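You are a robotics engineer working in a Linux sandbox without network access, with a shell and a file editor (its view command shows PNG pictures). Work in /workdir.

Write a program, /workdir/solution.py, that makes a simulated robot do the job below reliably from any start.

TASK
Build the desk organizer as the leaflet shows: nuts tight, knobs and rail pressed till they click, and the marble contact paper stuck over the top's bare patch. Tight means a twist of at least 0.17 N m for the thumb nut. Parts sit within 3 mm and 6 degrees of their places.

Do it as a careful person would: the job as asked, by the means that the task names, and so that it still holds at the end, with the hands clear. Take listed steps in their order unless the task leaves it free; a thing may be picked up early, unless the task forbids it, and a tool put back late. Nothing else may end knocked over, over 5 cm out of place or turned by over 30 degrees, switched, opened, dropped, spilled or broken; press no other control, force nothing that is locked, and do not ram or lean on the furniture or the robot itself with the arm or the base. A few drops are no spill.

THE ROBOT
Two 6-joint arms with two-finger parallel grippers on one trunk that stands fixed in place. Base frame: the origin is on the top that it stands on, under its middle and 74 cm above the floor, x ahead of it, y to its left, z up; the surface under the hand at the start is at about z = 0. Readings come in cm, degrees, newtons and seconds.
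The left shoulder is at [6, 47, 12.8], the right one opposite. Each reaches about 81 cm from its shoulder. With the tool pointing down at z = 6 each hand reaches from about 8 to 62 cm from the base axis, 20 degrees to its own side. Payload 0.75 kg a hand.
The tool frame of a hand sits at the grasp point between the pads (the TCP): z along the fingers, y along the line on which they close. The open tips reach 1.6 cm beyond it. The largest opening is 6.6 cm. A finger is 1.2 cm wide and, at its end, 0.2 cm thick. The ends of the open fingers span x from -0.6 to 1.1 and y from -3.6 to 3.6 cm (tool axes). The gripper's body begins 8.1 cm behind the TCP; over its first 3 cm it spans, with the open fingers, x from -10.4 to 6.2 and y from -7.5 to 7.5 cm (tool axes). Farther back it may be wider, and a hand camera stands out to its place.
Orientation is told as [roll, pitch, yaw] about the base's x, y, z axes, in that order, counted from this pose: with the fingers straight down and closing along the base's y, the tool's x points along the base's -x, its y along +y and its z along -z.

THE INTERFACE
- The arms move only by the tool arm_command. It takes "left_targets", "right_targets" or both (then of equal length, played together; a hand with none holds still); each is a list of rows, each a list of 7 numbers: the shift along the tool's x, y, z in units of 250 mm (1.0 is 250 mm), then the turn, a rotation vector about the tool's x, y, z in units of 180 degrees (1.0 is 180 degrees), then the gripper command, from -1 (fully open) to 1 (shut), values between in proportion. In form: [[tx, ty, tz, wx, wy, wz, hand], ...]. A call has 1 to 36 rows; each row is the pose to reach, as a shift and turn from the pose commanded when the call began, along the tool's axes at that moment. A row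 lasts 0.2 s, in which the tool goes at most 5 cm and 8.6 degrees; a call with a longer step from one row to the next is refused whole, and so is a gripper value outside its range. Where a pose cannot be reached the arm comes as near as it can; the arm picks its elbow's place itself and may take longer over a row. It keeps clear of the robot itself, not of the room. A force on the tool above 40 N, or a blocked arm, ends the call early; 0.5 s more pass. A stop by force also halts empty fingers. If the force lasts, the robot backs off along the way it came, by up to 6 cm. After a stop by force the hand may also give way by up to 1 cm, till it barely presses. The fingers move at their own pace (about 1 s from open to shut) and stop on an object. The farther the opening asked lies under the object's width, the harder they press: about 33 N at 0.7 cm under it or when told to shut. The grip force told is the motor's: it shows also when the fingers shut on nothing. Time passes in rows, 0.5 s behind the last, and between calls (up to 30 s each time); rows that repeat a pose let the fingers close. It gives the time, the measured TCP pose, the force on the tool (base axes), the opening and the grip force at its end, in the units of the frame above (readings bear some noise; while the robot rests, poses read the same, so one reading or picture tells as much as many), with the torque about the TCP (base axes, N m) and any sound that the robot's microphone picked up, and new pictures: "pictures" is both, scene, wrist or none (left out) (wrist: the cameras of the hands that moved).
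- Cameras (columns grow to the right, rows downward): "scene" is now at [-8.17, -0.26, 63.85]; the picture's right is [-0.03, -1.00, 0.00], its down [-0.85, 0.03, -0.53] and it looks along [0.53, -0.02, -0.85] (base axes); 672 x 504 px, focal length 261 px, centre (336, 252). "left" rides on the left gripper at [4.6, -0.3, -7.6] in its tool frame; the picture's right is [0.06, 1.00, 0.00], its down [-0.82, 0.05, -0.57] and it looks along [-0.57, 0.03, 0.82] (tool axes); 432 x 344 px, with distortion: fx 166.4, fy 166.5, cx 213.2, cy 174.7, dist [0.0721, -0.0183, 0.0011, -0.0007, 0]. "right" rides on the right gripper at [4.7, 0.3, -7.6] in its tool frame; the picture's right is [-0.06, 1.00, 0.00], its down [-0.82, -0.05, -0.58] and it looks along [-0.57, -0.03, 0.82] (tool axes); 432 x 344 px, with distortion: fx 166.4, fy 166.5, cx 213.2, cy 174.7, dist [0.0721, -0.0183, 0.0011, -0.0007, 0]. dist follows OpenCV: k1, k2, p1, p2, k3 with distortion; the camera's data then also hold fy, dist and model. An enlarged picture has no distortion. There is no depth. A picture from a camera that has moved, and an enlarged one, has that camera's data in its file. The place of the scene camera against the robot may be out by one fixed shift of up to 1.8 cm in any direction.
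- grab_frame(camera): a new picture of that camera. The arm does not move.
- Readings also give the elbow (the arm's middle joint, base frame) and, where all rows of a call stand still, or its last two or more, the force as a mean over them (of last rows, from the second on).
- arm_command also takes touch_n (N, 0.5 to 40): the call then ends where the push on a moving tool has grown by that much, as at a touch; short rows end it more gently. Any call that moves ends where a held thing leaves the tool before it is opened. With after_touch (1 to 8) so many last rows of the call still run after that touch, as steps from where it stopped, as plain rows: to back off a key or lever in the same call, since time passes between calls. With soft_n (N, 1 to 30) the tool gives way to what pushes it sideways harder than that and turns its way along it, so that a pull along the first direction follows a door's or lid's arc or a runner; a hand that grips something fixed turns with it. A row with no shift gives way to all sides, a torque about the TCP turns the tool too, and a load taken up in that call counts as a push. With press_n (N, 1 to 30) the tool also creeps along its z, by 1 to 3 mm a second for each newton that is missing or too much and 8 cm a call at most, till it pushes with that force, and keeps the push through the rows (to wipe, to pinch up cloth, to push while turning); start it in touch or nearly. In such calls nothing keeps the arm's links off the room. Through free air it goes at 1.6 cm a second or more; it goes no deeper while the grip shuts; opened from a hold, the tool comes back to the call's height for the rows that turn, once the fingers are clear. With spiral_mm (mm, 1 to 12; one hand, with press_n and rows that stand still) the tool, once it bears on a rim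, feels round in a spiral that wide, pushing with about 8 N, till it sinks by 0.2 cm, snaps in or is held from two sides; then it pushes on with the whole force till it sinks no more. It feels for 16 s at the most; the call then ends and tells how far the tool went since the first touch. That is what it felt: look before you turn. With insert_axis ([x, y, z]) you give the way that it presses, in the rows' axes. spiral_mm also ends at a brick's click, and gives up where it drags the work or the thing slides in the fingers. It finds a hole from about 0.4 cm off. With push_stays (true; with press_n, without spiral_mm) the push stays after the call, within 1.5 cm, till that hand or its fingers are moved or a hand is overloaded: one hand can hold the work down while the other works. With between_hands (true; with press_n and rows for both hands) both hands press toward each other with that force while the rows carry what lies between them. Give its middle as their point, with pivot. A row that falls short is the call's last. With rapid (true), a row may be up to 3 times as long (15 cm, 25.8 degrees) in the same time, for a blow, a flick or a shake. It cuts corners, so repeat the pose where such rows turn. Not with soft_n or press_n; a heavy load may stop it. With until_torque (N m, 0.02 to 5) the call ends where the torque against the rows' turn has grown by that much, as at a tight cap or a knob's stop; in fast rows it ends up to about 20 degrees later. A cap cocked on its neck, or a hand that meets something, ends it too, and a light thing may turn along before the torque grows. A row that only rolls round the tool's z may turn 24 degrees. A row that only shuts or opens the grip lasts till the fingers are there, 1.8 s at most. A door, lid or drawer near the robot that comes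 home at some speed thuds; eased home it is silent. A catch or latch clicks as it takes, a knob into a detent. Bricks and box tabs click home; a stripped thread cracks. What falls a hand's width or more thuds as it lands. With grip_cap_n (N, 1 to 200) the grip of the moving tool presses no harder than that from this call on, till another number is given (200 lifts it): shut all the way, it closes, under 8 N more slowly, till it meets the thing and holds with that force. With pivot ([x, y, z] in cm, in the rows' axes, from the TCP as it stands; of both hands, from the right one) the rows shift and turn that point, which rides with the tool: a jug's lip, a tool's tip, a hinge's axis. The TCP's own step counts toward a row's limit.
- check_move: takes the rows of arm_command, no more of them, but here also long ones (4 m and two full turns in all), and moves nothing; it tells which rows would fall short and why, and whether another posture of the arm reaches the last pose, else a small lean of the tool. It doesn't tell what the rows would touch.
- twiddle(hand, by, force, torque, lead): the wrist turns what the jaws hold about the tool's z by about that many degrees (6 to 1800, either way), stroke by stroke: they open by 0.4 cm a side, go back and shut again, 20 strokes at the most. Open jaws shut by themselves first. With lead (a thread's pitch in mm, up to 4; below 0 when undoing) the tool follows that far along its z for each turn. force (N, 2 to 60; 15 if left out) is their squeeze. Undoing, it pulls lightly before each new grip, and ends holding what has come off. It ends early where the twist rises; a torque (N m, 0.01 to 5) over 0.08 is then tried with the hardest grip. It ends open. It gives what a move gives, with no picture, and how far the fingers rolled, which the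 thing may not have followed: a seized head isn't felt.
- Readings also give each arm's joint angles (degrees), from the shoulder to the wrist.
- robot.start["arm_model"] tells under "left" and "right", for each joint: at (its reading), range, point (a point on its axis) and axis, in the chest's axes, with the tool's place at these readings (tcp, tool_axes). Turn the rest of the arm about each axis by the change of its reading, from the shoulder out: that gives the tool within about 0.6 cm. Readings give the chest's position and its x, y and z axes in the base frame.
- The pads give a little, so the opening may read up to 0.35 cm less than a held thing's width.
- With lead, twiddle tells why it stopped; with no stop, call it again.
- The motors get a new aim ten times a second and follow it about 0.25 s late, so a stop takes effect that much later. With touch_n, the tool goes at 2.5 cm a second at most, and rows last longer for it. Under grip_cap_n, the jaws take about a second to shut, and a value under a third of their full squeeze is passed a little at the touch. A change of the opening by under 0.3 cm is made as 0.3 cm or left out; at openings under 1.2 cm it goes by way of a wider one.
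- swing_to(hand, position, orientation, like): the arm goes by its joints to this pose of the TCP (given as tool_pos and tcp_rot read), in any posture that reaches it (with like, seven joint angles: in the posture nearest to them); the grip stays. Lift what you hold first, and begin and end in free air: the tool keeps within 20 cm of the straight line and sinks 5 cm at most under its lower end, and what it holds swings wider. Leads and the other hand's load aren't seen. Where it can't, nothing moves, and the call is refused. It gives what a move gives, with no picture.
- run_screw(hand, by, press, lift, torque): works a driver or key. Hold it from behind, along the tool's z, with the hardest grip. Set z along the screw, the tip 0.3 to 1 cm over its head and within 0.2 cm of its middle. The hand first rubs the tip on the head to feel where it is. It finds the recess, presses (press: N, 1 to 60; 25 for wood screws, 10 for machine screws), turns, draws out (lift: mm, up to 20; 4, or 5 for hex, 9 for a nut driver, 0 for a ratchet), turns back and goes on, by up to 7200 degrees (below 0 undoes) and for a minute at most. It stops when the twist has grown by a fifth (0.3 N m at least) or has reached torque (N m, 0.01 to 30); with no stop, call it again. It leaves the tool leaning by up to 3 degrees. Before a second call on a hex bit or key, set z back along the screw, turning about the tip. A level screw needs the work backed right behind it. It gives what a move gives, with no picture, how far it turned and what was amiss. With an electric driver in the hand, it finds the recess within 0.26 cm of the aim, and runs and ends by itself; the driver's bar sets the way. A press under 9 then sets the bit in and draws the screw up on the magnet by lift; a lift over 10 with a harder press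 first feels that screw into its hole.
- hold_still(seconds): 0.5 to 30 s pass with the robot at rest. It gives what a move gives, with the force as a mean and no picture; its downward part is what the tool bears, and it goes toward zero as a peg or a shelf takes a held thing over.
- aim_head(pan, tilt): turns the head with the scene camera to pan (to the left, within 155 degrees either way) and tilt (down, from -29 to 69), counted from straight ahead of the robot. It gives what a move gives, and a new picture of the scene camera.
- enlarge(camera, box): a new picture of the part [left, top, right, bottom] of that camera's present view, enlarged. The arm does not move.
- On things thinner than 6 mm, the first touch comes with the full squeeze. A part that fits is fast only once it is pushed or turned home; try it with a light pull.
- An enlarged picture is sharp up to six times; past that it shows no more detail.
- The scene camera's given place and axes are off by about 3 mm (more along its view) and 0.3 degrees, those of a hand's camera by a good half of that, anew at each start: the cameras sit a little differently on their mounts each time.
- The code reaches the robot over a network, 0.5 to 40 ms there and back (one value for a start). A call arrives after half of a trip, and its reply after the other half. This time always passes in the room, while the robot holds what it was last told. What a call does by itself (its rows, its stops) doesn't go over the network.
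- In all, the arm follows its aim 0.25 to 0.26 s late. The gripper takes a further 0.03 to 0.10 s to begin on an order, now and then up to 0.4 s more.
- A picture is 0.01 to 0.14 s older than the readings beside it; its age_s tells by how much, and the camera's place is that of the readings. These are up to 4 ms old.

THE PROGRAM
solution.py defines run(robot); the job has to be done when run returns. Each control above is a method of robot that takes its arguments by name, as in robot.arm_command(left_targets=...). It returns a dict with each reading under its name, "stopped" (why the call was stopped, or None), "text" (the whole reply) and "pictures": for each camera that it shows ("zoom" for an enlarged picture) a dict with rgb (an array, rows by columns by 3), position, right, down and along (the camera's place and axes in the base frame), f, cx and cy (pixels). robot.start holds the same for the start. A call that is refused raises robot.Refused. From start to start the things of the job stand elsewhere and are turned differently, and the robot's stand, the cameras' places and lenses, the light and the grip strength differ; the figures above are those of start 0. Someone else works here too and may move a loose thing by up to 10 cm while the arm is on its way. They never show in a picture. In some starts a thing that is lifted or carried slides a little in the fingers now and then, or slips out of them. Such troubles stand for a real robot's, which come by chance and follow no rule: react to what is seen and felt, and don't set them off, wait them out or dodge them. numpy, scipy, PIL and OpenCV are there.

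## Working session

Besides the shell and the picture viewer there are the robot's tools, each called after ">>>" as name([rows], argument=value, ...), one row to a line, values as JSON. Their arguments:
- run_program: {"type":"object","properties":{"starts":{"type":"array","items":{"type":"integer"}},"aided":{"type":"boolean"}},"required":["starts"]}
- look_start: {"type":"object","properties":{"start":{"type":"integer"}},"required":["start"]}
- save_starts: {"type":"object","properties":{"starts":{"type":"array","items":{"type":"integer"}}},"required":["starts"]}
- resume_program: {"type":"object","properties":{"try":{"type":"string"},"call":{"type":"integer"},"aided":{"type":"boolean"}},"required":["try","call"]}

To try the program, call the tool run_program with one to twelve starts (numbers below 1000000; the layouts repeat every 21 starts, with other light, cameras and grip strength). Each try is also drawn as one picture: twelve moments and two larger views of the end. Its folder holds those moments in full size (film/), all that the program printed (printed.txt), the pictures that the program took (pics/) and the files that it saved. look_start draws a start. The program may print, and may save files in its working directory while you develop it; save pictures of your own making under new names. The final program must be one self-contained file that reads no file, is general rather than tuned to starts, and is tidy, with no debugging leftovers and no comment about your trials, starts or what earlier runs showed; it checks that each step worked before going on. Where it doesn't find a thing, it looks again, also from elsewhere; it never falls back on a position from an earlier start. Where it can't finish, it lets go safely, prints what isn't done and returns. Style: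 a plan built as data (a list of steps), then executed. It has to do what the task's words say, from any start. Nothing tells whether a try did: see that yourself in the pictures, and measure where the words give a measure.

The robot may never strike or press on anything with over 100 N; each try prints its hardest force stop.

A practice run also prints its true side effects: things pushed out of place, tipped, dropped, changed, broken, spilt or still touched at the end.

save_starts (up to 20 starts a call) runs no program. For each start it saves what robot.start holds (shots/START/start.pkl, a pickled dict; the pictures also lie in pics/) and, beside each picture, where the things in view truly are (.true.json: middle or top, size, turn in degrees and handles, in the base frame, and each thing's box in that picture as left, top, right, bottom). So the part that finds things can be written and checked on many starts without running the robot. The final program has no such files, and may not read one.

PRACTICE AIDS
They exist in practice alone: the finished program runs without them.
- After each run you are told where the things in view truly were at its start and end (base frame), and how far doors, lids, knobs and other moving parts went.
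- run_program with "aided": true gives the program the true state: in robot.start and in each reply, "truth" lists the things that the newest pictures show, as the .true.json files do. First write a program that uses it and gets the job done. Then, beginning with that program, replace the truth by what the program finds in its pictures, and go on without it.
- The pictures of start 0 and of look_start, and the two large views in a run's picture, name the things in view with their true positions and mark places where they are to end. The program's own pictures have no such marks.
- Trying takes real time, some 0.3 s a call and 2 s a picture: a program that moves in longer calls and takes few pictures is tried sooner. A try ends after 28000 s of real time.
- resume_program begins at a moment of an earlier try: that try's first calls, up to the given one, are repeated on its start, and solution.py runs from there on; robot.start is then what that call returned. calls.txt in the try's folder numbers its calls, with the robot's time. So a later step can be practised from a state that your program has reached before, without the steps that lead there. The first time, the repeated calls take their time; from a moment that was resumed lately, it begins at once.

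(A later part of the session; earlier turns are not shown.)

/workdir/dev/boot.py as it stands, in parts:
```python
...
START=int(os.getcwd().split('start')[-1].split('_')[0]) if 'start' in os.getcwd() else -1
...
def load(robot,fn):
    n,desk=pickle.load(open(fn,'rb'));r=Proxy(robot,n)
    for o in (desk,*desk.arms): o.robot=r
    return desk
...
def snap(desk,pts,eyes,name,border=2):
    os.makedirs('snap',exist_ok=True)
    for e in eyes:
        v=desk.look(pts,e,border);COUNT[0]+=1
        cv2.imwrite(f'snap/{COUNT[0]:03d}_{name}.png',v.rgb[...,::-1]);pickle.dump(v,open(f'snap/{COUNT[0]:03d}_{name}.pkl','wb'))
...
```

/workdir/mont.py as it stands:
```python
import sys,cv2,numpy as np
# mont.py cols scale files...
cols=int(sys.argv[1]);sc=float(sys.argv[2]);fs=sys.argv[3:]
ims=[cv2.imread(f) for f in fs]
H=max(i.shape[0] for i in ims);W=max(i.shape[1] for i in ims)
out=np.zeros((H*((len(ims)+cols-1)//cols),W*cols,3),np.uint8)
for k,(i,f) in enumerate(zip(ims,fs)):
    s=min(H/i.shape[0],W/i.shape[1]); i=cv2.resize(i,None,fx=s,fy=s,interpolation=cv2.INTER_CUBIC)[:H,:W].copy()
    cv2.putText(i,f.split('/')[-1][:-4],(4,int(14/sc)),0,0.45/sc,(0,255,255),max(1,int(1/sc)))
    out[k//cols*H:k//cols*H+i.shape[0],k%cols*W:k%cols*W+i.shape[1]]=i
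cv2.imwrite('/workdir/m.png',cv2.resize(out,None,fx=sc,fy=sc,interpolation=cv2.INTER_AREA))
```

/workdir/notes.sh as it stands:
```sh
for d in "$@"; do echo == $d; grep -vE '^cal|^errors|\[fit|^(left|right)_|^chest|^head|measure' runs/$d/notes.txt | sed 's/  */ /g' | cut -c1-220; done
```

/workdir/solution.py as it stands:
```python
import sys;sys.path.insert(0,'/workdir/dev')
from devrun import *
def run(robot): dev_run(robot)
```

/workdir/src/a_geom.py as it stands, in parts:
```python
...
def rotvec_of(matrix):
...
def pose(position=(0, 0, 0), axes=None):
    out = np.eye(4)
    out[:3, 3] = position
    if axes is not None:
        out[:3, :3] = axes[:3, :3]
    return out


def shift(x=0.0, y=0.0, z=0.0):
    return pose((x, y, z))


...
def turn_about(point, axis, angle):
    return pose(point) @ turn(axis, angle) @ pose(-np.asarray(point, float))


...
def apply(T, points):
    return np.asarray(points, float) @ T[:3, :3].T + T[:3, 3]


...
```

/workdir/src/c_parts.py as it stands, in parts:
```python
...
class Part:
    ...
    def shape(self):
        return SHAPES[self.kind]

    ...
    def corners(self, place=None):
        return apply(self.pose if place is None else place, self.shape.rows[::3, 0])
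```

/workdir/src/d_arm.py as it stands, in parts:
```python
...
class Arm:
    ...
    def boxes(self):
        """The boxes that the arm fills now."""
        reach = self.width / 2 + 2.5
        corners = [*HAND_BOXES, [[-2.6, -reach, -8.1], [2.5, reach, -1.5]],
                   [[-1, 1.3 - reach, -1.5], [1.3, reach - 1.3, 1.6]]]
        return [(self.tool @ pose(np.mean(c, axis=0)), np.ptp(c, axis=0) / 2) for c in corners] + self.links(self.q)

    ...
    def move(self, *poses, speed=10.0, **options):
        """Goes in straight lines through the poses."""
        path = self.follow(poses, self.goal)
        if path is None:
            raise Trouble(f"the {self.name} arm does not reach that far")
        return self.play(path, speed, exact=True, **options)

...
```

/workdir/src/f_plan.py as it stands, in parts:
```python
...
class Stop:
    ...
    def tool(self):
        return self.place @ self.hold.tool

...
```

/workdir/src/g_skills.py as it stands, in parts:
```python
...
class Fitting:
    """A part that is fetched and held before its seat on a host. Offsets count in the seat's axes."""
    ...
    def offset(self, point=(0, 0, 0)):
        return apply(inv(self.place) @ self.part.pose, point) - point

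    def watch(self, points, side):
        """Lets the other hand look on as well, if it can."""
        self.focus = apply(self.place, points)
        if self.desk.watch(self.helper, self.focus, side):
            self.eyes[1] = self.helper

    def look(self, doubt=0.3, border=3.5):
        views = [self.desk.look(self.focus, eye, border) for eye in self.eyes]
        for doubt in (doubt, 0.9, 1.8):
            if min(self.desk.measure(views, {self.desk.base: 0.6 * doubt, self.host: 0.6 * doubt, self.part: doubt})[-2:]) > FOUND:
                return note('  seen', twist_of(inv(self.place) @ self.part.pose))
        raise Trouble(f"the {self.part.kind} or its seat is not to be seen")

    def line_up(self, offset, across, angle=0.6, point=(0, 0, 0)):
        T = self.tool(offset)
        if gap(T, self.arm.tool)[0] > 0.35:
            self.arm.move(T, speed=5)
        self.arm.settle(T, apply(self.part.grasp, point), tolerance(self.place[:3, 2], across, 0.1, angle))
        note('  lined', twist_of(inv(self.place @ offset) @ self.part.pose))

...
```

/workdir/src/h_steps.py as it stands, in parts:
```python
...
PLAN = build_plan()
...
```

```bash
cd /workdir; sh notes.sh 012_start0 012_start14 | cut -c1-170
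```

```text
== 012_start0
#### 0 set out the base call 4 t 5.2
trial [32. 0.7] -87.0 [1.28 1.32 1.53 0.12 1.65 0.07 1.72 2.15 0.43]
 TRUE base [32. 0.7 4.2] yaw -87 tilt 0 [0.0, 8.4]
#### 1 fit the left upright call 6 t 5.2
leg upright True left 1.5 1.25 [ 42.23 2.58 120.99 -0.35 57.46 -37.59] [ 57.31 17.74 98.78 -0.36 64.49 -118.63] []
 gripped upright 0.68 [-0.03 -0.03 0.04 -0.1 -0.02 0.14]
 seen [-0.32 0.22 1.59 0.76 -0.18 0.16]
 lined [-0.01 0.1 0.01 -0.43 -0.31 0.23]
 down [0.11 0.08 0.48] [0.11 0.05 0.41]
 seen [ 0.17 0.16 0.37 -2.56 0.05 -0.79]
 seen [0.16 0.1 1.88 0.13 0.15 0.42]
 lined [-0.05 0.01 0.02 -0.04 0.04 -0.13]
 down [0.21 0.1 0.18] [0.21 0.08 0.12]
 seen [ 0.15 0.04 0.23 1.53 -3.21 -0.57]
 seen [ 0.13 0.17 1.58 0.43 -3.73 0.12]
 lined [ 0.06 0.1 -0. 0.15 -0.17 0.22]
 down [ 0.21 -0.03 0.66] [ 0.22 -0.05 0.58]
 seen [ 0.16 0.15 0.02 -2.72 0.28 -0.15]
 TRUE upright [-39.69 -2.63 3.6 ] yaw 6 tilt 0 [0.8, 6.4]
 TRUE upright [-11.84 -0.38 4.1 ] yaw -90 tilt 11 [1.0, 7.2]
 TRUE upright [-33.91 2.58 3.6 ] yaw 6 tilt 0 [0.8, 6.4]
#### 2 fit the middle upright call 54 t 64.0
leg upright True left 0.11 0.0 [ 24.65 -1.83 126.53 -0.35 56.34 -55.17] [58.58 33.37 72.84 -0.34 74.81 62.42] []
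 gripped upright 0.68 [-0.01 0.03 0.02 0.04 -0.01 0.16]
 seen [ 0.05 -0.03 2.05 -0.57 -0.01 -0.28]
 lined [-0. 0.03 0.04 -0.05 0.02 -0.15]
 down [-0.09 -0.07 0. ] [-0.09 -0.11 0.02]
 seen [-0.07 -0.09 -0.07 -2.42 -0.1 0. ]
 TRUE upright [-39.69 -2.63 3.6 ] yaw 6 tilt 0 [0.8, 6.4]
 TRUE upright [-11.84 -0.38 4.1 ] yaw -90 tilt 11 [1.0, 7.2]
 TRUE upright [-3.43 -0.42 3.8 ] yaw 90 tilt 0 [1.0, 6.6]
#### 3 fit the right upright call 75 t 96.3
leg upright True left 1.58 1.36 [ 32.8 -5.41 132.57 -12.74 64.58 -40.46] [ 70.49 43.24 56.58 -15.13 77.24 -102.69] []
 gripped upright 0.68 [ 0.01 -0. 0.07 0.04 -0.03 -0.3 ]
 seen [-0.02 0.14 1.98 1.17 -0.41 0.24]
 lined [ 0.03 0.06 -0.04 0.05 -0. 0.01]
 down [ 0.11 -0.05 0.5 ] [ 0.11 -0.06 0.44]
 seen [ 0.09 -0.02 0.33 -2.26 0.33 -0.56]
 seen [ 0.18 -0.11 1.87 0.03 -0.09 -0.5 ]
 lined [ 0.02 -0.04 0.1 -0.23 0.05 0.11]
 down [0.34 0.1 0.61] [0.34 0.07 0.52]
 seen [ 0.31 0. 0.24 0.34 -3.69 0.51]
 seen [ 0.29 0.11 1.68 -0.35 -3.61 0.18]
 lined [ 0.03 0.02 0.03 -0.22 -0. -0.22]
 down [0.06 0.13 0.4 ] [0.06 0.11 0.38]
 seen [ 0.07 0.1 -0.04 1.91 0.24 -0.02]
 TRUE upright [ 4.59 -0.34 3.8 ] yaw -90 tilt 0 [1.0, 6.6]
 TRUE upright [-11.84 -0.38 4.1 ] yaw -90 tilt 11 [1.0, 7.2]
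 TRUE upright [-3.43 -0.42 3.8 ] yaw 90 tilt 0 [1.0, 6.6]
#### 4 fit the back panel call 119 t 150.9
leg back True left 1.56 0.4 [ 13.88 1.49 121.72 -0.35 57.83 -65.93] [ 51.52 32.28 74.19 -0.33 74.56 -34.66] []
 gripped back 0.28 [ 0.03 0.08 -0.23 -0.59 0.27 0.02]
 seen [ 0.21 0.11 1.86 0.58 -0.19 -0.18]
 lined [-0. 0.04 -0.04 -0.26 -0.24 -0.05]
 down [ 0.01 0.12 -0.03] [ 0.01 0.05 -0.02]
 seen [ 0.11 0.15 0.22 2.26 -2.12 0.17]
 seen [ 0.01 0.07 1.34 1.05 -1.74 0.37]
 lined [-0.06 0.1 -0.02 0.01 0.07 -0.06]
 down [0.09 0.14 0.02] [0.09 0.09 0.03]
 seen [-0.27 0.06 0.08 -2.51 -0.16 0.09]
 TRUE back [-3.34 4.98 3.8 ] yaw 0 tilt 2 [1.0, 6.6]
#### 5 lay the top on call 158 t 200.0
leg top True left 2.29 0.84 [ -5.61 1.95 114.2 32.77 66.84 -99.77] [ 30.11 55.14 59.25 69.1 110.36 -34.6 ] []
 gripped top 0.75 [ 0.04 0.05 0.02 0.09 0.01 -0.03]
 seen [0.07 0.14 2.84 8.29 0.37 0.27]
 lined [ 0.02 -0.04 -0.06 -0.04 0.12 -0.35]
 seen [ 0.03 -0.09 1.98 8. 0.33 -0.42]
 lined [-0.01 -0. -0.02 -0.34 -0.07 -0.11]
 seen [-0.11 0.24 0.57 -0.69 0.41 0.2 ]
 sits top [-0.11 0.24 0.57 -0.69 0.41 0.2 ]
Traceback (most recent call last):
 File "/workdir/dev/devrun.py", line 20, in dev_run
 step.skill(desk,step.kind,step.seat);ok=True;break
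 ~~~~~~~~~~^^^^^^^^^^^^^^^^^^^^^^^^^^
 File "/workdir/src/h_steps.py", line 96, in fit_top
 check_seat(desk, job.part, job.place)
 ~~~~~~~~~~^^^^^^^^^^^^^^^^^^^^^^^^^^^
 File "/workdir/src/g_skills.py", line 140, in check_seat
 raise Trouble(f"the {part.kind} sits {10 * distance:.0f} mm and {tilt:.0f} degrees off its place")
d_arm.Trouble: the top sits 6 mm and 1 degrees off its place

 TRUE top [-3.5 0.08 7.8 ] yaw 0 tilt 1 [7.3, 8.3]
== 012_start14
#### 0 set out the base call 33 t 56.4
trial [31.23 -3.54] -89.79 [1.35 1.3 1.42 0.66 2.23 0.24 3.33 2.93 0.14]
 TRUE base [31.4 -3.8 4.2] yaw -90 tilt 0 [0.0, 8.4]
#### 1 fit the left upright call 35 t 56.4
leg upright True left 1.42 1.36 [ 61.53 -13.24 140.25 -5.35 65.74 -24.96] [49.58 36.01 69.66 13.34 83.27 45.35] []
 gripped upright 0.67 [-0.07 -0.02 -0.07 -0.19 -0.65 -0.28]
 seen [-0.11 -0.14 1.67 -1.02 0.44 0.16]
 lined [-0.03 -0.06 0.04 0.1 0.45 0.16]
 down [ 0.06 -0.14 0.18] [ 0.06 -0.16 0.19]
 seen [ 0.04 -0.1 -0.02 -1.82 0.54 -0.07]
 TRUE upright [-11.4 -0.4 3.8] yaw 90 tilt 0 [1.0, 6.6]
 TRUE upright [-26.5 -14.6 3.6] yaw 2 tilt 0 [0.8, 6.4]
 TRUE upright [-33. -10.2 3.6] yaw 2 tilt 0 [0.8, 6.4]
#### 2 fit the middle upright call 60 t 92.3
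leg upright True left 0.07 0.0 [ 66.05 -6.34 131.29 1.8 54.1 -24.12] [61.63 40.66 59.71 1.8 78.7 59.8 ] []
 gripped upright 0.67 [ 0.12 0.01 0.2 -0.25 0.44 -0.34]
 seen [ 0.23 -0.06 2.12 1.73 -0.72 0.09]
 lined [-0.04 0.07 -0.04 0.01 -0.06 -0.18]
 down [ 0.14 -0.05 0.78] [ 0.14 -0.08 0.68]
 seen [-0.01 -0.01 0.3 -3.04 -1.06 0.35]
 seen [-0.1 -0.18 1.73 -0.59 -0.05 0.53]
 lined [ 0.11 0.04 -0.02 -0.06 -0.59 -0.1 ]
 down [ 0.26 -0.05 0.83] [ 0.26 -0.1 0.78]
 seen [ 0.27 0.18 -0.04 -2.37 -1.15 -0.24]
 TRUE upright [-11.4 -0.4 3.8] yaw 90 tilt 0 [1.0, 6.6]
 TRUE upright [-5.9 -0.2 2. ] yaw 94 tilt 90 [1.6, 2.4]
 TRUE upright [-33. -10.2 3.6] yaw 2 tilt 0 [0.8, 6.4]
#### 3 fit the right upright call 98 t 139.8
leg upright True left 3.36 1.36 [ 34.24 -22.81 147.98 18.48 46.07 -66.65] [ 72.31 54.69 34.6 -12.56 85.39 70.84] []
 gripped upright 0.67 [-0.09 -0.05 -0.13 -0.46 -0.41 0.33]
 seen [0.01 0.03 1.54 1.63 0.29 0.37]
 lined [-0.04 -0.01 -0.04 -0.14 0.08 -0.08]
 down [0.37 0.08 0.58] [0.37 0.04 0.54]
 seen [ 0.34 0.01 0.29 0.48 -3.24 0.14]
 seen [ 0.38 -0.28 2.55 -1.74 -4.18 -0.23]
 lined [-0. 0.02 0.06 0.15 -0.14 -0.04]
 down [0.36 0. 0.61] [ 0.36 -0.01 0.52]
 seen [ 0.37 -0.02 0.17 0.32 -1.7 -0.18]
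 seen [ 0.24 -0. 1.97 0.37 -3.68 -0.17]
 lined [-0.14 0.05 -0. -0.15 0.39 -0.22]
 down [0.4 0.02 0.61] [ 0.4 -0.01 0.57]
 seen [ 0.36 -0.03 0.11 0.39 -2.62 -0.17]
Traceback (most recent call last):
 File "/workdir/src/g_skills.py", line 218, in let_go
 let_go(self.arm)
 ~~~~~~^^^^^^^^^^
 File "/workdir/src/g_skills.py", line 48, in let_go
 arm.move(arm.tool @ shift(z=-8 if arm.hold in HOLDS["base"] else -3), speed=6)
 ~~~~~~~~^^^^^^^^^^^^^^^^^^^^^^^^^^^^^^^^^^^^^^^^^^^^^^^^^^^^^^^^^^^^^^^^^^^^^^
 File "/workdir/src/d_arm.py", line 199, in move
 raise Trouble(f"the {self.name} arm does not reach that far")
d_arm.Trouble: the left arm does not reach that far

 TRUE upright [-11.4 -0.4 3.8] yaw 90 tilt 0 [1.0, 6.6]
 TRUE upright [-5.9 -0.2 2. ] yaw 94 tilt 90 [1.6, 2.4]
 TRUE upright [ 4.7 -0.1 4.1] yaw 90 tilt 4 [1.0, 7.2]
```

```bash
cd /workdir; ls runs/ runs/010_start0 2>/dev/null | tr '\n' ' '; echo; sh notes.sh 012_start3 012_start13 | cut -c1-150 | grep -v "^ *File\|^ *~\|gripped\|lined\|leg \| 3.6 *\]"
```

```text
runs/: 002_start1 003_start0 004_start0 005_start0 005_start12 005_start2 006_start0 006_start12 006_start13 006_start2 007_start0 007_start13 008_start0 008_start13 009_start0 009_start13 010_start0 010_start1 010_start12 010_start13 010_start15 010_start2 010_start8 011_start0 011_start12 011_start13 011_start2 011_start8 012_start0 012_start13 012_start14 012_start3  runs/010_start0: calls.txt film film.png fits log.txt notes.txt pics printed.txt rec solution.py walls.pkl 
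== 012_start3
#### 0 set out the base call 33 t 60.2
trial [31.79 -1.27] -87.38 [1.32 1.34 1.44 0.68 1.79 0.08 1.85 2.51 0.28]
 TRUE base [31.5 -1.7 4.2] yaw -88 tilt 0 [0.0, 8.4]
#### 1 fit the left upright call 35 t 60.2
 seen [ 0.12 0.01 1.58 -0.73 -0.05 -0.09]
 down [-0.06 -0.21 0.17] [-0.06 -0.19 0.2 ]
 seen [ 0.08 -0.06 -0.02 -2.02 0.26 -0.16]
 TRUE upright [-11.32 -0.41 3.8 ] yaw 90 tilt 0 [1.0, 6.6]
#### 2 fit the middle upright call 59 t 96.7
 seen [-0.06 -0.36 1.98 -1.3 0.58 -0.29]
 down [0.07 0.09 0.47] [0.07 0.1 0.47]
 seen [ 0.13 -0.17 0.25 0.62 -1.01 -0.25]
 seen [ 0.18 0.13 1.77 -0.08 -0.31 -0.54]
 down [-0.04 -0.12 0.55] [-0.04 -0.08 0.58]
 seen [ 0.06 -0.1 -0.02 -2.19 0.11 0.12]
 TRUE upright [-11.32 -0.41 3.8 ] yaw 90 tilt 0 [1.0, 6.6]
 TRUE upright [-3.42 -0.48 3.8 ] yaw 90 tilt 0 [1.0, 6.6]
#### 3 fit the right upright call 90 t 140.1
 seen [ 0.04 -0.03 1.63 -0.61 -1.1 -0.35]
 down [ 0.06 -0.12 0.27] [ 0.06 -0.11 0.21]
 seen [ 0.02 0.1 -0.02 2.15 -0.26 0.09]
 TRUE upright [-11.32 -0.41 3.8 ] yaw 90 tilt 0 [1.0, 6.6]
 TRUE upright [-3.42 -0.48 3.8 ] yaw 90 tilt 0 [1.0, 6.6]
 TRUE upright [ 4.59 -0.46 3.8 ] yaw -90 tilt 0 [1.0, 6.6]
#### 4 fit the back panel call 114 t 175.7
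 seen [-0.2 0.3 1.56 1.16 0.73 0.04]
 down [ 0.48 -0.38 0.67] [ 0.48 -0.31 0.42]
 seen [0.08 0.11 0.03 1.89 0.56 0.65]
 TRUE back [-2.94 7.61 2. ] yaw 0 tilt 87 [1.6, 2.3]
#### 5 lay the top on call 139 t 210.8
 seen [-0.1 -0.21 2.88 8.05 0.16 -0.67]
 seen [-0.08 -0.03 1.88 7.5 0.23 0.24]
 seen [-0.05 0.1 -0.06 -0.65 -0.26 -0.29]
 sits top [-0.05 0.1 -0.06 -0.65 -0.26 -0.29]
 TRUE top [-3.4 0.02 7. ] yaw 0 tilt 0 [6.6, 7.4]
#### 6 stand the back panel upright call 170 t 246.7
Traceback (most recent call last):
d_arm.Trouble: the back is out of reach

 TRUE back [-2.94 7.61 2. ] yaw 0 tilt 87 [1.6, 2.3]
== 012_start13
#### 0 set out the base call 4 t 5.3
trial [28. 1.7] -90.0 [1.01 2.3 1.58 0.17 1.55 0.11 2.75 4.63 0.53]
 TRUE base [28. 1.7 4.2] yaw -90 tilt 0 [0.0, 8.4]
#### 1 fit the left upright call 6 t 5.3
 seen [-0.83 -0.04 0.56 1.47 8.87 0.06]
 down [0.14 0.15 0.09] [0.14 0.14 0.04]
 seen [ 0.15 0.05 0.25 1.5 -3.05 -0.43]
 seen [ 0.21 0.07 1.57 0.35 -3.18 -0.25]
 down [ 0.14 -0.05 0.63] [ 0.14 -0.06 0.58]
 seen [-0.04 0.13 0.16 -0.94 0.34 -0.66]
 seen [-0.19 -0.05 1.96 -0.97 0.94 -0.28]
 down [ 0.41 -0.32 0.65] [ 0.41 -0.31 0.56]
 seen [0.38 0.37 0.07 1.6 0.23 0.09]
 TRUE upright [-11. -0.1 4.4] yaw -90 tilt 0 [1.6, 7.2]
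#### 2 fit the middle upright call 49 t 58.7
 seen [-0.09 -0.16 1.19 -0.93 -1.45 -0.46]
 down [-0.11 -0.12 0.41] [-0.11 -0.18 0.4 ]
 seen [ 0.02 -0.06 -0.05 -1.89 -0.03 -0.27]
 TRUE upright [-11. -0.1 4.4] yaw -90 tilt 0 [1.6, 7.2]
 TRUE upright [-3.4 -0.5 3.8] yaw 90 tilt 0 [1.0, 6.6]
#### 3 fit the right upright call 70 t 90.5
 seen [-0.03 -0.1 2. -0.87 -0.4 -0.54]
 down [ 0.03 -0.06 0.78] [ 0.03 -0.09 0.74]
 seen [ 0.08 0.1 -0.04 2.5 0.1 -0.36]
 TRUE upright [ 4.6 -0.4 3.8] yaw -90 tilt 0 [1.0, 6.6]
 TRUE upright [-11. -0.1 4.4] yaw -90 tilt 0 [1.6, 7.2]
 TRUE upright [-3.4 -0.5 3.8] yaw 90 tilt 0 [1.0, 6.6]
#### 4 fit the back panel call 92 t 123.7
 seen [-0.17 0.03 1.92 -0.07 -0.59 -0.03]
 down [-0.04 -0.01 -0.07] [-0.04 -0. -0.1 ]
 seen [-0.06 0.32 -0.02 -1.34 -0.64 -0.35]
 TRUE back [-3.4 4.7 3.8] yaw 0 tilt 5 [1.0, 6.6]
#### 5 lay the top on call 116 t 157.8
 seen [ 0.15 0.07 2.93 8.21 0.61 -0.03]
 seen [-0.03 0.05 2.17 7.88 -0.38 -0.22]
 seen [-0.09 0.11 0.1 -0.26 1. 0.02]
 sits top [-0.09 0.11 0.1 -0.26 1. 0.02]
 TRUE top [-3.5 0. 7.2] yaw 0 tilt 1 [6.5, 7.8]
#### 6 stand the back panel upright call 145 t 191.6
reach back left 2.66 [35.3 43.17 72.68 43.31 92.82 12.26] []
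 TRUE back [-3.4 4.6 3.8] yaw 0 tilt 5 [1.0, 6.6]
#### 7 start the left nut call 157 t 205.6
 seen [-0.03 0.02 2.32 0.17 -0.16 -0.32]
 seen [-0. 0.14 1.31 -0.2 1.35 -0.01]
 feel [-0.1 0.07 0.97]
 feel [0.05 0.16 0.97]
 feel [-0.08 -0.12 1.09]
 feel [0.06 0.04 1.03]
 felt [ 0.06 -0.08 0.51]
 roll right -81.1 None [-0.36, -0.06, 0.13] 16.0 [27.09 14.86 10. ] 
 roll right -0.56 None [-0.12, -0.02, 0.15] 12.8 [27.06 14.7 9.55] 
 TRUE top [-3.5 0. 7.3] yaw 1 tilt 1 [6.6, 8.0]
 TRUE nut [-13.6 -0.1 9.3] yaw 165 tilt 1 [8.2, 10.3]
 TRUE nut [37.2 -6.8 1.1] yaw 111 tilt 0 [0.0, 2.1]
 seen [ 0.26 -0.19 0.18 -1.07 3.35 0.44]
 sits nut [ 0.26 -0.19 0.18 -1.07 3.35 0.44]
 TRUE nut [-13.6 -0.1 9. ] yaw 164 tilt 0 [7.9, 10.0]
 TRUE nut [37. -6.9 1.1] yaw 111 tilt 0 [0.0, 2.1]
#### 8 start the right nut call 202 t 264.1
 seen [ 0.37 0.08 2.1 0.22 2.67 -0.26]
 seen [ 0.1 0.02 1.33 0.25 -0.47 0.28]
 feel [0.07 0. 0.97]
 feel [-0.07 0.03 0.94]
 feel [-0.01 0. 0.93]
 feel [-0.02 0.07 0.82]
 felt [0.03 0.01 0.72]
Traceback (most recent call last):
d_arm.Trouble: the nut did not find its way in

 TRUE nut [-13.6 -0.1 9. ] yaw 164 tilt 0 [7.9, 10.0]
 TRUE nut [6.9 0. 9.2] yaw 90 tilt 5 [8.0, 10.4]
```

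```bash
cd /workdir; grep -n "def wall" -A48 runs/010_start0/solution.py | cut -c1-200 | head -80; ls runs/012_start13/fits | tr '\n' ' '; grep -n "measure\|fit " runs/012_start13/notes.txt | head -24 | sed 's/  */ /g'
```

```text
39:def walls(desk):
40-    ups=sorted(desk.of_kind('upright'),key=lambda p:p.pose[0,3])
41-    for k,p in zip((-1,0,1),ups): ins(desk,p,flat_pose(MIDDLE+8*k,-.4,90,3.8))
42-    ins(desk,desk.of_kind('back')[0],flat_pose(MIDDLE,4.9,0,3.8))
43-    desk.travel(desk.left,Arm.REST)
44-    truth(desk,'upright','back')
45-    save(desk,'walls')
46-def paper(desk):
47-    p=desk.of_kind('paper')[0];P=p.pose
48-    leave=fetch(desk,p,P);arm=leave.arm;eye=desk.other(arm)
49-    eyes=[arm,None]+[eye]*desk.watch(eye,p.corners(),P[:3,0])
50-    snap(desk,p.corners(),eyes,'lifted');show_truth(desk,'paper',rel=False)
51-    arm.move(lifted(leave.tool,7));snap(desk,p.corners(),eyes,'high',4);show_truth(desk,'paper',rel=False)
52-    arm.move(lifted(leave.tool,.5),speed=4);snap(desk,p.corners(),eyes,'down');show_truth(desk,'paper',rel=False)
53-    arm.grip(1.4);arm.held=None;snap(desk,p.corners(),eyes,'open');show_truth(desk,'paper',rel=False)
54-    arm.move(pose(-4*unit(arm.tool[:3,2]*[1,1,0]))@arm.tool,speed=4);snap(desk,p.corners(),eyes,'away');show_truth(desk,'paper',rel=False)
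55-def nut(desk):
56-    p=min(desk.of_kind('nut'),key=lambda p:p.pose[0,3]);seat=shift(MIDDLE+STUD_X,0,STUD_TOP)
57-    leave=fetch(desk,p,desk.base.pose@seat);arm=leave.arm;eye=desk.other(arm);seat=inv(desk.base.pose)@leave.place
58-    goal=lambda h:lifted(desk.base.pose@seat,h)@inv(p.grasp)
59-    approach(desk,arm,goal(4),leave.q);arm.move(goal(.8),rest=1)
60-    eyes=[arm]+[eye]*desk.watch(eye,p.corners(),arm.tool[:3,0])
61-    snap(desk,p.corners(),eyes,'nut',.5)
62-    desk.measure([desk.look(p.corners(),e,5) for e in eyes],{desk.base:.4,p:.4})
63-    arm.move(goal(.25));arm.settle(goal(.25),p.grasp[:3,3],(.04,.04,.1))
64-    off=lambda:twist_of(inv(desk.base.pose@seat)@p.pose)
65-    note('above',off());arm.move(goal(-.5),speed=2);note('down',off());show_truth(desk,'nut');snap(desk,p.corners(),[eye],'down',1)
66-    for k in range(3):
67-        r=desk.robot.twiddle(hand=arm.name,by=360,lead=1.5,torque=.2);arm.read(r);note(r['text'],off());show_truth(desk,'nut','base');snap(desk,p.corners(),[eye],'tw',1)
68-def knob(desk):
69-    p=min(desk.of_kind('knob'),key=lambda p:p.pose[1,3]);d=min(desk.of_kind('drawer'),key=lambda p:p.pose[0,3]);seat=shift(z=4.85)
70-    leave=fetch(desk,p,d.pose@seat);arm=leave.arm;eye=desk.other(arm);seat=inv(d.pose)@leave.place
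71-    goal=lambda h:lifted(d.pose@seat,h)@inv(p.grasp)
72-    approach(desk,arm,goal(4),leave.q);arm.move(goal(1.2),rest=1)
73-    eyes=[arm,None]+[eye]*desk.watch(eye,p.corners(),arm.tool[:3,0])
74-    snap(desk,p.corners(),eyes,'knob',.5)
75-    desk.measure([desk.look(p.corners(),e,4) for e in eyes],{d:.8,p:.4})
76-    arm.move(goal(.25));arm.settle(goal(.25),p.grasp[:3,3],(.03,.03,.1))
77-    off=lambda:twist_of(inv(d.pose@seat)@p.pose)
78-    note('above',off());arm.move(goal(-.4),speed=2);note('down',off());show_truth(desk,'knob','drawer',rel=False);snap(desk,p.corners(),eyes[1:],'down',1)
79-    for n in (3,6,9,12,16,20,25):
80-        r=arm.send([arm.aim]*8,press_n=n);note(n,off(),r['stopped'],r[arm.name+'_contact_force'],arm.heard)
81-        if 'click' in arm.heard: break
82-    show_truth(desk,'knob','drawer',rel=False);snap(desk,p.corners(),eyes[1:],'in',1)
83-def base(desk):
84-    b=desk.base;B=b.pose;N=flat_pose(28,-2,-90)
85-    take,leave=best_leg(desk,b,([B],.3*EZ),([N],.3*EZ));arm=take.arm;note(arm.name,take.q,leave.q)
86-    pick(desk,b,take);show_truth(desk,'base',rel=False)
87-    arm.move(lifted(take.tool,2));show_truth(desk,'base',rel=False)
001.jpg 002.jpg 003.jpg 004.jpg 005.jpg 006.jpg 007.jpg 008.jpg 009.jpg 010.jpg 011.jpg 012.jpg 013.jpg 014.jpg 015.jpg 016.jpg 017.jpg 018.jpg 019.jpg 020.jpg 021.jpg 022.jpg 023.jpg 024.jpg 025.jpg 026.jpg 027.jpg 028.jpg 029.jpg 030.jpg 031.jpg 032.jpg 033.jpg 034.jpg 035.jpg 036.jpg 037.jpg 038.jpg 039.jpg 040.jpg 041.jpg 042.jpg 043.jpg 044.jpg 045.jpg 046.jpg 047.jpg 048.jpg 050.jpg 051.jpg 052.jpg 053.jpg 054.jpg 055.jpg 056.jpg 057.jpg 058.jpg 059.jpg 060.jpg 061.jpg 062.jpg 063.jpg 1: [fit 1 call 4]
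2: measure block 0.7 [120] [ 0.62 0.06 0. 0. -0. 0.18]
5: [fit 2 call 5]
6: measure base 0.99 [542] [-0.43 -0.13 0.01 0. -0.01 -0.13]
8:#### 1 fit the left upright call 6 t 5.3
10: [fit 3 call 9]
11: measure upright 0.97 [59, 56] [-0.41 0.01 -0.02 0.19 -0.24 -0.03]
13: [fit 5 call 18]
14: measure base 0.94 [91, 108] [-0.03 -0.07 0.03 0. 0. -0.2 ]
15: measure upright 0.6 [33, 94] [-0.31 0.04 0.89 -1.51 -6.91 -0.62]
16: [fit 7 call 18]
17: measure base 0.94 [91, 108] [0. 0. 0.01 0. 0. 0.03]
18: measure upright 0.57 [33, 105] [-0.27 0.03 0.91 -1.39 -6.6 -0.53]
19: [fit 9 call 18]
20: measure base 0.92 [91, 108] [ 0.01 -0.01 0.01 0. 0. 0.01]
21: measure upright 0.92 [37, 96] [-0.16 -0.03 1.26 1.63 -8.95 -0.41]
25: [fit 11 call 24]
26: measure base 0.97 [122, 75] [ 0.05 0.09 -0.03 -0. -0. 0.22]
27: measure upright 0.78 [30, 79] [ 0.15 0.14 0.12 1.49 -3.06 -0.2 ]
29: [fit 13 call 28]
30: measure base 0.98 [114, 95] [-0.01 0.02 -0.02 -0. 0. -0.09]
31: measure upright 0.94 [37, 116] [ 0.07 0.02 -0.01 2.12 0.05 -0.2 ]
35: [fit 15 call 33]
36: measure base 0.96 [103, 76] [ 0.04 -0.04 0.01 0. -0. 0.08]
```

```bash
cd /workdir; sed -n 1,38p runs/010_start0/solution.py | cut -c1-220; cd runs/012_start13/fits; python3 ../../../mont.py 3 0.68 009.jpg 010.jpg 012.jpg 023.jpg 024.jpg 020.jpg
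```

```text
import sys;sys.path.insert(0,'/workdir/dev')
from boot import *
def fetch(desk,part,place,way=3*EZ):
    t=time.process_time()
    take,leave=best_leg(desk,part,([part.pose],3*EZ),([place],way))
    note('leg',take.arm.name,take.hold.cost,take.cost,leave.cost,take.q,leave.q,time.process_time()-t)
    pick(desk,part,take)
    return leave
def ins(desk,part,seat):
    leave=fetch(desk,part,desk.base.pose@seat);arm=leave.arm;eye=desk.other(arm)
    seat=inv(desk.base.pose)@leave.place
    goal=lambda h:lifted(desk.base.pose@seat,h)@inv(part.grasp)
    approach(desk,arm,goal(7),leave.q)
    arm.move(goal(1.6),rest=1)
    pts=part.corners(desk.base.pose@seat)
    eyes=[arm]+([eye] if desk.watch(eye,pts,arm.tool[:3,1]) else [None])
    look=lambda d:desk.measure([desk.look(pts,e,4) for e in eyes],{desk.base:.4,part:d})
    look(.8)
    off=lambda:twist_of(inv(desk.base.pose@seat@shift(z=-2.8))@part.pose@shift(z=-2.8))
    S=desk.base.pose@seat;half=part.shape.boxes[0][1]
    sy=np.sign(apply(inv(S),arm.kin.shoulder)[1]) if part.kind=='upright' else np.sign(seat[1,1])
    sx=-1 if apply(leave.hold.tool,PAD)[0]>0.5 else 1
    c=half*[sx,sy,-1]
    P=lambda x,y,z,a,b,g:S@shift(sx*x,sy*y,.6+z)@pose(c)@turn(EZ,g*sx*sy)@turn(EY,sx*b*4.7/half[0])@turn(EX,-sy*a)@pose(-c)@inv(part.grasp)
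    w=.6*half[1]
    A=P(-.25,-w,.25,10,2,0)
    arm.move(A,speed=5);arm.settle(A,apply(part.grasp,c),(.08,.06,.12),3);note('  A',twist_of(inv(A)@arm.tool))
    B=P(-.25,-w,-.25,10,3,0);C=P(.15,-w,-.3,10,3,0);D=P(.15,-w,-.3,10,0,0);E=P(.1,.15,-.35,10,0,0);F=P(.05,.12,-.6,0,0,0);G=P(0,0,-.85,0,0,0)
    arm.move(B,B,C,C,D,E,E,F,G,speed=2);note('  down',off())
    look(.4)
    note('  seen',off())
    if part.kind=='back': arm.move(P(0,0,-.7,-1.5,0,0));note('  lean',off())
    arm.grip(leave.hold.opening);arm.held=None;part.seat=seat;desk.set_base(desk.base.pose)
    note('  open',twist_of(inv(S@leave.hold.tool)@arm.tool))
    if part.kind=='back': show_truth(desk,'back')
    arm.move(arm.tool@shift(z=-4),speed=5)
    if part.kind=='back': show_truth(desk,'back')
    desk.travel(eye,Arm.REST)
```

View /workdir/m.png

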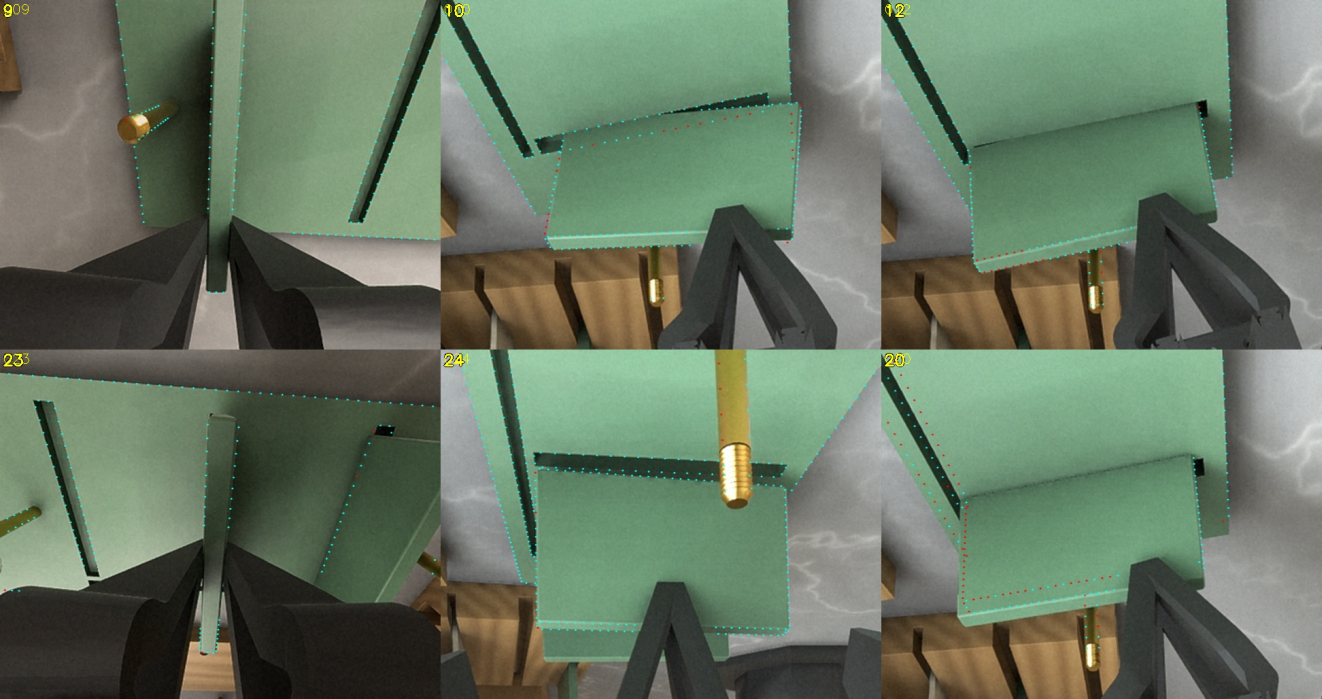

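```bash
cd /workdir; grep -h "  down\|  seen" runs/010_start*/notes.txt | sed 's/  */ /g' | paste - - | head -20; grep -A12 "^2[0-1] " runs/012_start0/log.txt | head -8 | cut -c1-250
```

```text
 down [ 0.26 0.05 0.15 -0.31 -0.59 0.24]	 seen [ 0.46 0.05 0.29 -0.1 -3.34 -0.2 ]
 down [-0.03 -0.05 0.05 0.38 -0.07 0.31]	 seen [ 0.01 -0.03 -0.01 -0.19 -1.02 0.17]
 down [ 0.28 0.02 0.52 -0.6 -0.45 0.35]	 seen [ 0.32 0.06 0.46 -0.23 -1.36 0.27]
 down [ 0.05 0.06 -0.07 -0.07 -0.22 0.04]	 seen [ 0.09 0.1 0.08 0.05 -0.7 0.16]
 down [-0.12 0.09 0. -0.23 0.1 -0.08]	 seen [ 0.12 0.06 0.2 0.2 -3.15 0.08]
 down [-0.03 -0.06 0.04 0.41 0.07 0. ]	 seen [-0.01 0.01 -0.01 0.11 -1.08 -0.12]
 down [ 0.27 -0.01 0.53 -0.88 -0.52 0.33]	 seen [ 0.29 -0.01 0.5 -0.06 -0.79 0.35]
 down [-0.07 0.01 -0.11 0.02 0.19 -0.03]	 seen [-0.16 -0.04 0.1 -0.39 0.28 0.26]
20 t28.6 arm_command {'left_targets': 2}  left joints allow a turn about the tool's z of: [40.0, -300.0]
21 t29.6 arm_command {'left_targets': 2}  left joints allow a turn about the tool's z of: [40.0, -300.0]
22 t30.5 arm_command {'left_targets': 2}  left joints allow a turn about the tool's z of: [40.0, -300.0]
23 t34.2 arm_command {'left_targets': 16}  left joints allow a turn about the tool's z of: [50.0, -290.0]
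24 t36.2 arm_command {'left_targets': 2}  left joints allow a turn about the tool's z of: [50.0, -290.0]
25 t36.2 enlarge {'camera': 'left', 'box': [63, 0, 376, 249]}  
26 t36.2 enlarge {'camera': 'right', 'box': [148, 50, 280, 155]}  
27 t37.6 arm_command {'left_targets': 2}  left joints allow a turn about the tool's z of: [50.0, -290.0]
```

```bash
cd /workdir; cat > solution.py <<'EOF'
import sys;sys.path.insert(0,'/workdir/dev')
from devrun import *
def run(robot):
    k={14:2,0:3}[START]
    desk=load(robot,f'/workdir/runs/012_start{START}/s{k}.pkl');step=PLAN[k];kind,seat=step.kind,step.seat
    job = Fitting(desk, kind, desk.base, seat)
    arm, part, half = job.arm, job.part, SHAPES[kind].boxes[0][1]
    arm.move(job.tool(shift(z=1.8)), rest=1)
    job.watch(part.corners(np.eye(4)), arm.tool[:3, 1])
    outward = apply(inv(job.place), arm.kin.shoulder)[1] if kind == "upright" else job.seat[1, 1]
    signs = np.array([-1 if apply(job.stop.hold.tool, PAD)[0] > 0.5 else 1, np.sign(outward), 1])
    corner = half * signs * [1, 1, -1]
    print(signs,'shoulder',apply(inv(job.place), arm.kin.shoulder))
    def tipped(x, y, z, lean, dip):
        return (pose(signs * [x, y, z + SLOT_DEPTH]) @ turn_about(corner, EY, signs[0] * dip * 4.7 / half[0])
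                @ turn_about(corner, EX, -signs[1] * lean))
    inset=-.24;beyond=.2
    job.look(0.8)
    job.line_up(tipped(-0.25, inset, 0.25, 12, 3), 0.06, point=corner)
    job.look(0.3)
    way = [(-0.25, inset, 0.25, 12, 3),(-0.25, inset, -0.25, 12, 3),(beyond, inset, -0.3, 12, 3),(beyond, inset, -0.3, 12, 0),(beyond - 0.05, 0.15, -0.35, 10, 0),(beyond / 3, 0.12, -0.6, 0, 0), (0, 0, -0.85, 0, 0)]
    for w in way:
        r=arm.move(job.tool(tipped(*w)),speed=2)
        print(w,(job.offset(corner)-[0,0,.6])*signs,(job.offset(corner*[-1,1,1])-[0,0,.6])*signs,rotvec_of(inv(job.place)@part.pose),r['left_contact_force'])
        snap(desk,part.corners(),[job.helper],'w',.5)
EOF
```

```text
(no output)
```

>>> resume_program(try="012_start14", call=60, aided=true)

```text
start 14: the program ran to its end; ended at 126 s after 33 calls; force stops 0; side effects: org wall2 is still touched; picture: runs/013_start14/film.png
truly, at the start (base frame, cm): organizer base middle [31.4, -3.8, 4.2], turned -90.0 degrees; short upright middle [16.4, 35.3, 3.6], turned -88.0 degrees; short upright middle [16.8, 22.7, 3.6], turned -88.0 degrees; short upright middle [21.2, 29.2, 3.6], turned -88.0 degrees; back panel middle [25.8, 29.4, 3.6], turned -88.0 degrees; top panel middle [30.4, 29.5, 6.6], turned -88.0 degrees; little drawer middle [57.6, -33.7, 4.9], turned -129.0 degrees; little drawer middle [32.5, -52.9, 4.9], turned 53.0 degrees; tall cup middle [19.3, -46.9, 4.5], turned 14.0 degrees; short cup middle [17.7, -8.8, 2.3], turned 51.0 degrees; marble contact paper middle [39.7, -31.6, 6.0], turned -74.0 degrees; thumb nut middle [27.5, -38.5, 1.1], turned -134.0 degrees; thumb nut middle [24.8, -31.4, 1.1], turned 79.0 degrees; drawer knob middle [49.8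, -28.6, 1.3], turned 179.0 degrees; drawer knob middle [19.4, 8.2, 1.3], turned -71.0 degrees; brass rail middle [45.7, 11.1, 2.1], turned -35.0 degrees
truly, at the end (base frame, cm): organizer base middle [31.4, -3.8, 4.2], turned -90.0 degrees; short upright middle [31.0, 7.6, 3.8], turned 0.0 degrees; short upright middle [31.1, -0.3, 3.8], turned 0.0 degrees; short upright middle [21.2, 29.2, 3.6], turned -88.0 degrees; back panel middle [25.8, 29.4, 3.6], turned -88.0 degrees; top panel middle [30.4, 29.5, 6.6], turned -88.0 degrees; little drawer middle [57.6, -33.7, 4.9], turned -129.0 degrees; little drawer middle [32.5, -52.9, 4.9], turned 53.0 degrees; tall cup middle [19.3, -46.9, 4.5], turned 14.0 degrees; short cup middle [17.7, -8.8, 2.3], turned 51.0 degrees; marble contact paper middle [39.7, -31.6, 6.0], turned -74.0 degrees; thumb nut middle [27.5, -38.5, 1.1], turned -134.0 degrees; thumb nut middle [24.8, -31.4, 1.1], turned 79.0 degrees; drawer knob middle [19.4, 8.2, 1.3], turned -71.0 degrees; brass rail middle [45.7, 11.1, 2.1], turned -35.0 degrees; fittings block middle [46.2, 0.1, 0.9], turned -88.0 degrees
[1. 1. 1.] shoulder [-24.542  47.277   8.981]
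(-0.25, -0.24, 0.25, 12, 3) [-0.281 -0.374  0.181] [-0.27  -0.329  0.623] [-12.208   2.716   0.014] [6.3, -11.6, -2.2]
(-0.25, -0.24, -0.25, 12, 3) [-0.141 -0.439 -0.02 ] [-0.13  -0.376  0.427] [-12.502   2.754  -0.085] [1.6, -1.9, 3.2]
(0.2, -0.24, -0.3, 12, 3) [ 0.074 -0.249 -0.173] [ 0.087 -0.172  0.321] [-11.977   3.049  -0.154] [-6.6, 9.6, -1.0]
(0.2, -0.24, -0.3, 12, 0) [ 0.133 -0.422 -0.09 ] [ 0.133 -0.375 -0.089] [-12.656   0.037  -0.285] [6.8, -10.8, -0.2]
(0.15000000000000002, 0.15, -0.35, 10, 0) [ 0.15   0.167 -0.081] [ 0.151  0.21  -0.065] [-10.544   0.122  -0.254] [-6.1, 9.5, -1.0]
(0.06666666666666667, 0.12, -0.6, 0, 0) [ 0.026  0.183 -0.471] [ 0.026  0.174 -0.47 ] [-0.349  0.008  0.055] [-7.1, 12.4, -2.0]
(0, 0, -0.85, 0, 0) [ 0.09   0.166 -0.622] [ 0.09   0.157 -0.624] [ 0.05  -0.011  0.054] [-7.7, 15.4, 1.1]
```

```bash
cd /workdir/runs/013_start14; sed 's/  */ /g' notes.txt; python3 ../../mont.py 3 0.9 snap/*.png fits/005.jpg fits/006.jpg; python3 -c "
import cv2;i=cv2.imread('/workdir/m.png');cv2.imwrite('/workdir/m.png',cv2.resize(i,(1344,int(1344*i.shape[0]/i.shape[1])),interpolation=cv2.INTER_AREA))"
```

```text
leg upright True left 0.07 0.0 [ 66.05 -6.34 131.29 1.8 54.1 -24.12] [61.63 40.66 59.71 1.8 78.7 59.8 ] []
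 [fit 1 call 64]
 measure upright 0.94 [68, 55] [-0.33 0.23 -0.05 0.4 0.48 0.38]
 gripped upright 0.67 [ 0.03 -0.05 0.07 0.13 0.24 -0.05]
 [fit 3 call 72]
 measure base 0.96 [105, 142] [-0.03 -0.15 0.02 0. -0. -0.2 ]
 measure upright 0.93 [40, 110] [ 0.01 0.04 0.09 -1.99 -0.51 0.12]
 seen [ 0.1 -0. 2.06 1.5 -0.71 -0.11]
 lined [ 0.04 0.03 0.01 -0.14 -0.22 -0.04]
 [fit 5 call 79]
 measure base 0.96 [163, 137] [ 0. 0.15 -0.02 0. -0. 0.04]
 measure upright 0.94 [41, 87] [ 0.02 0. -0.11 -0.42 -0.23 -0.03]
 seen [ -0.06 0.27 1.24 -11.72 2.54 0.3 ]
```

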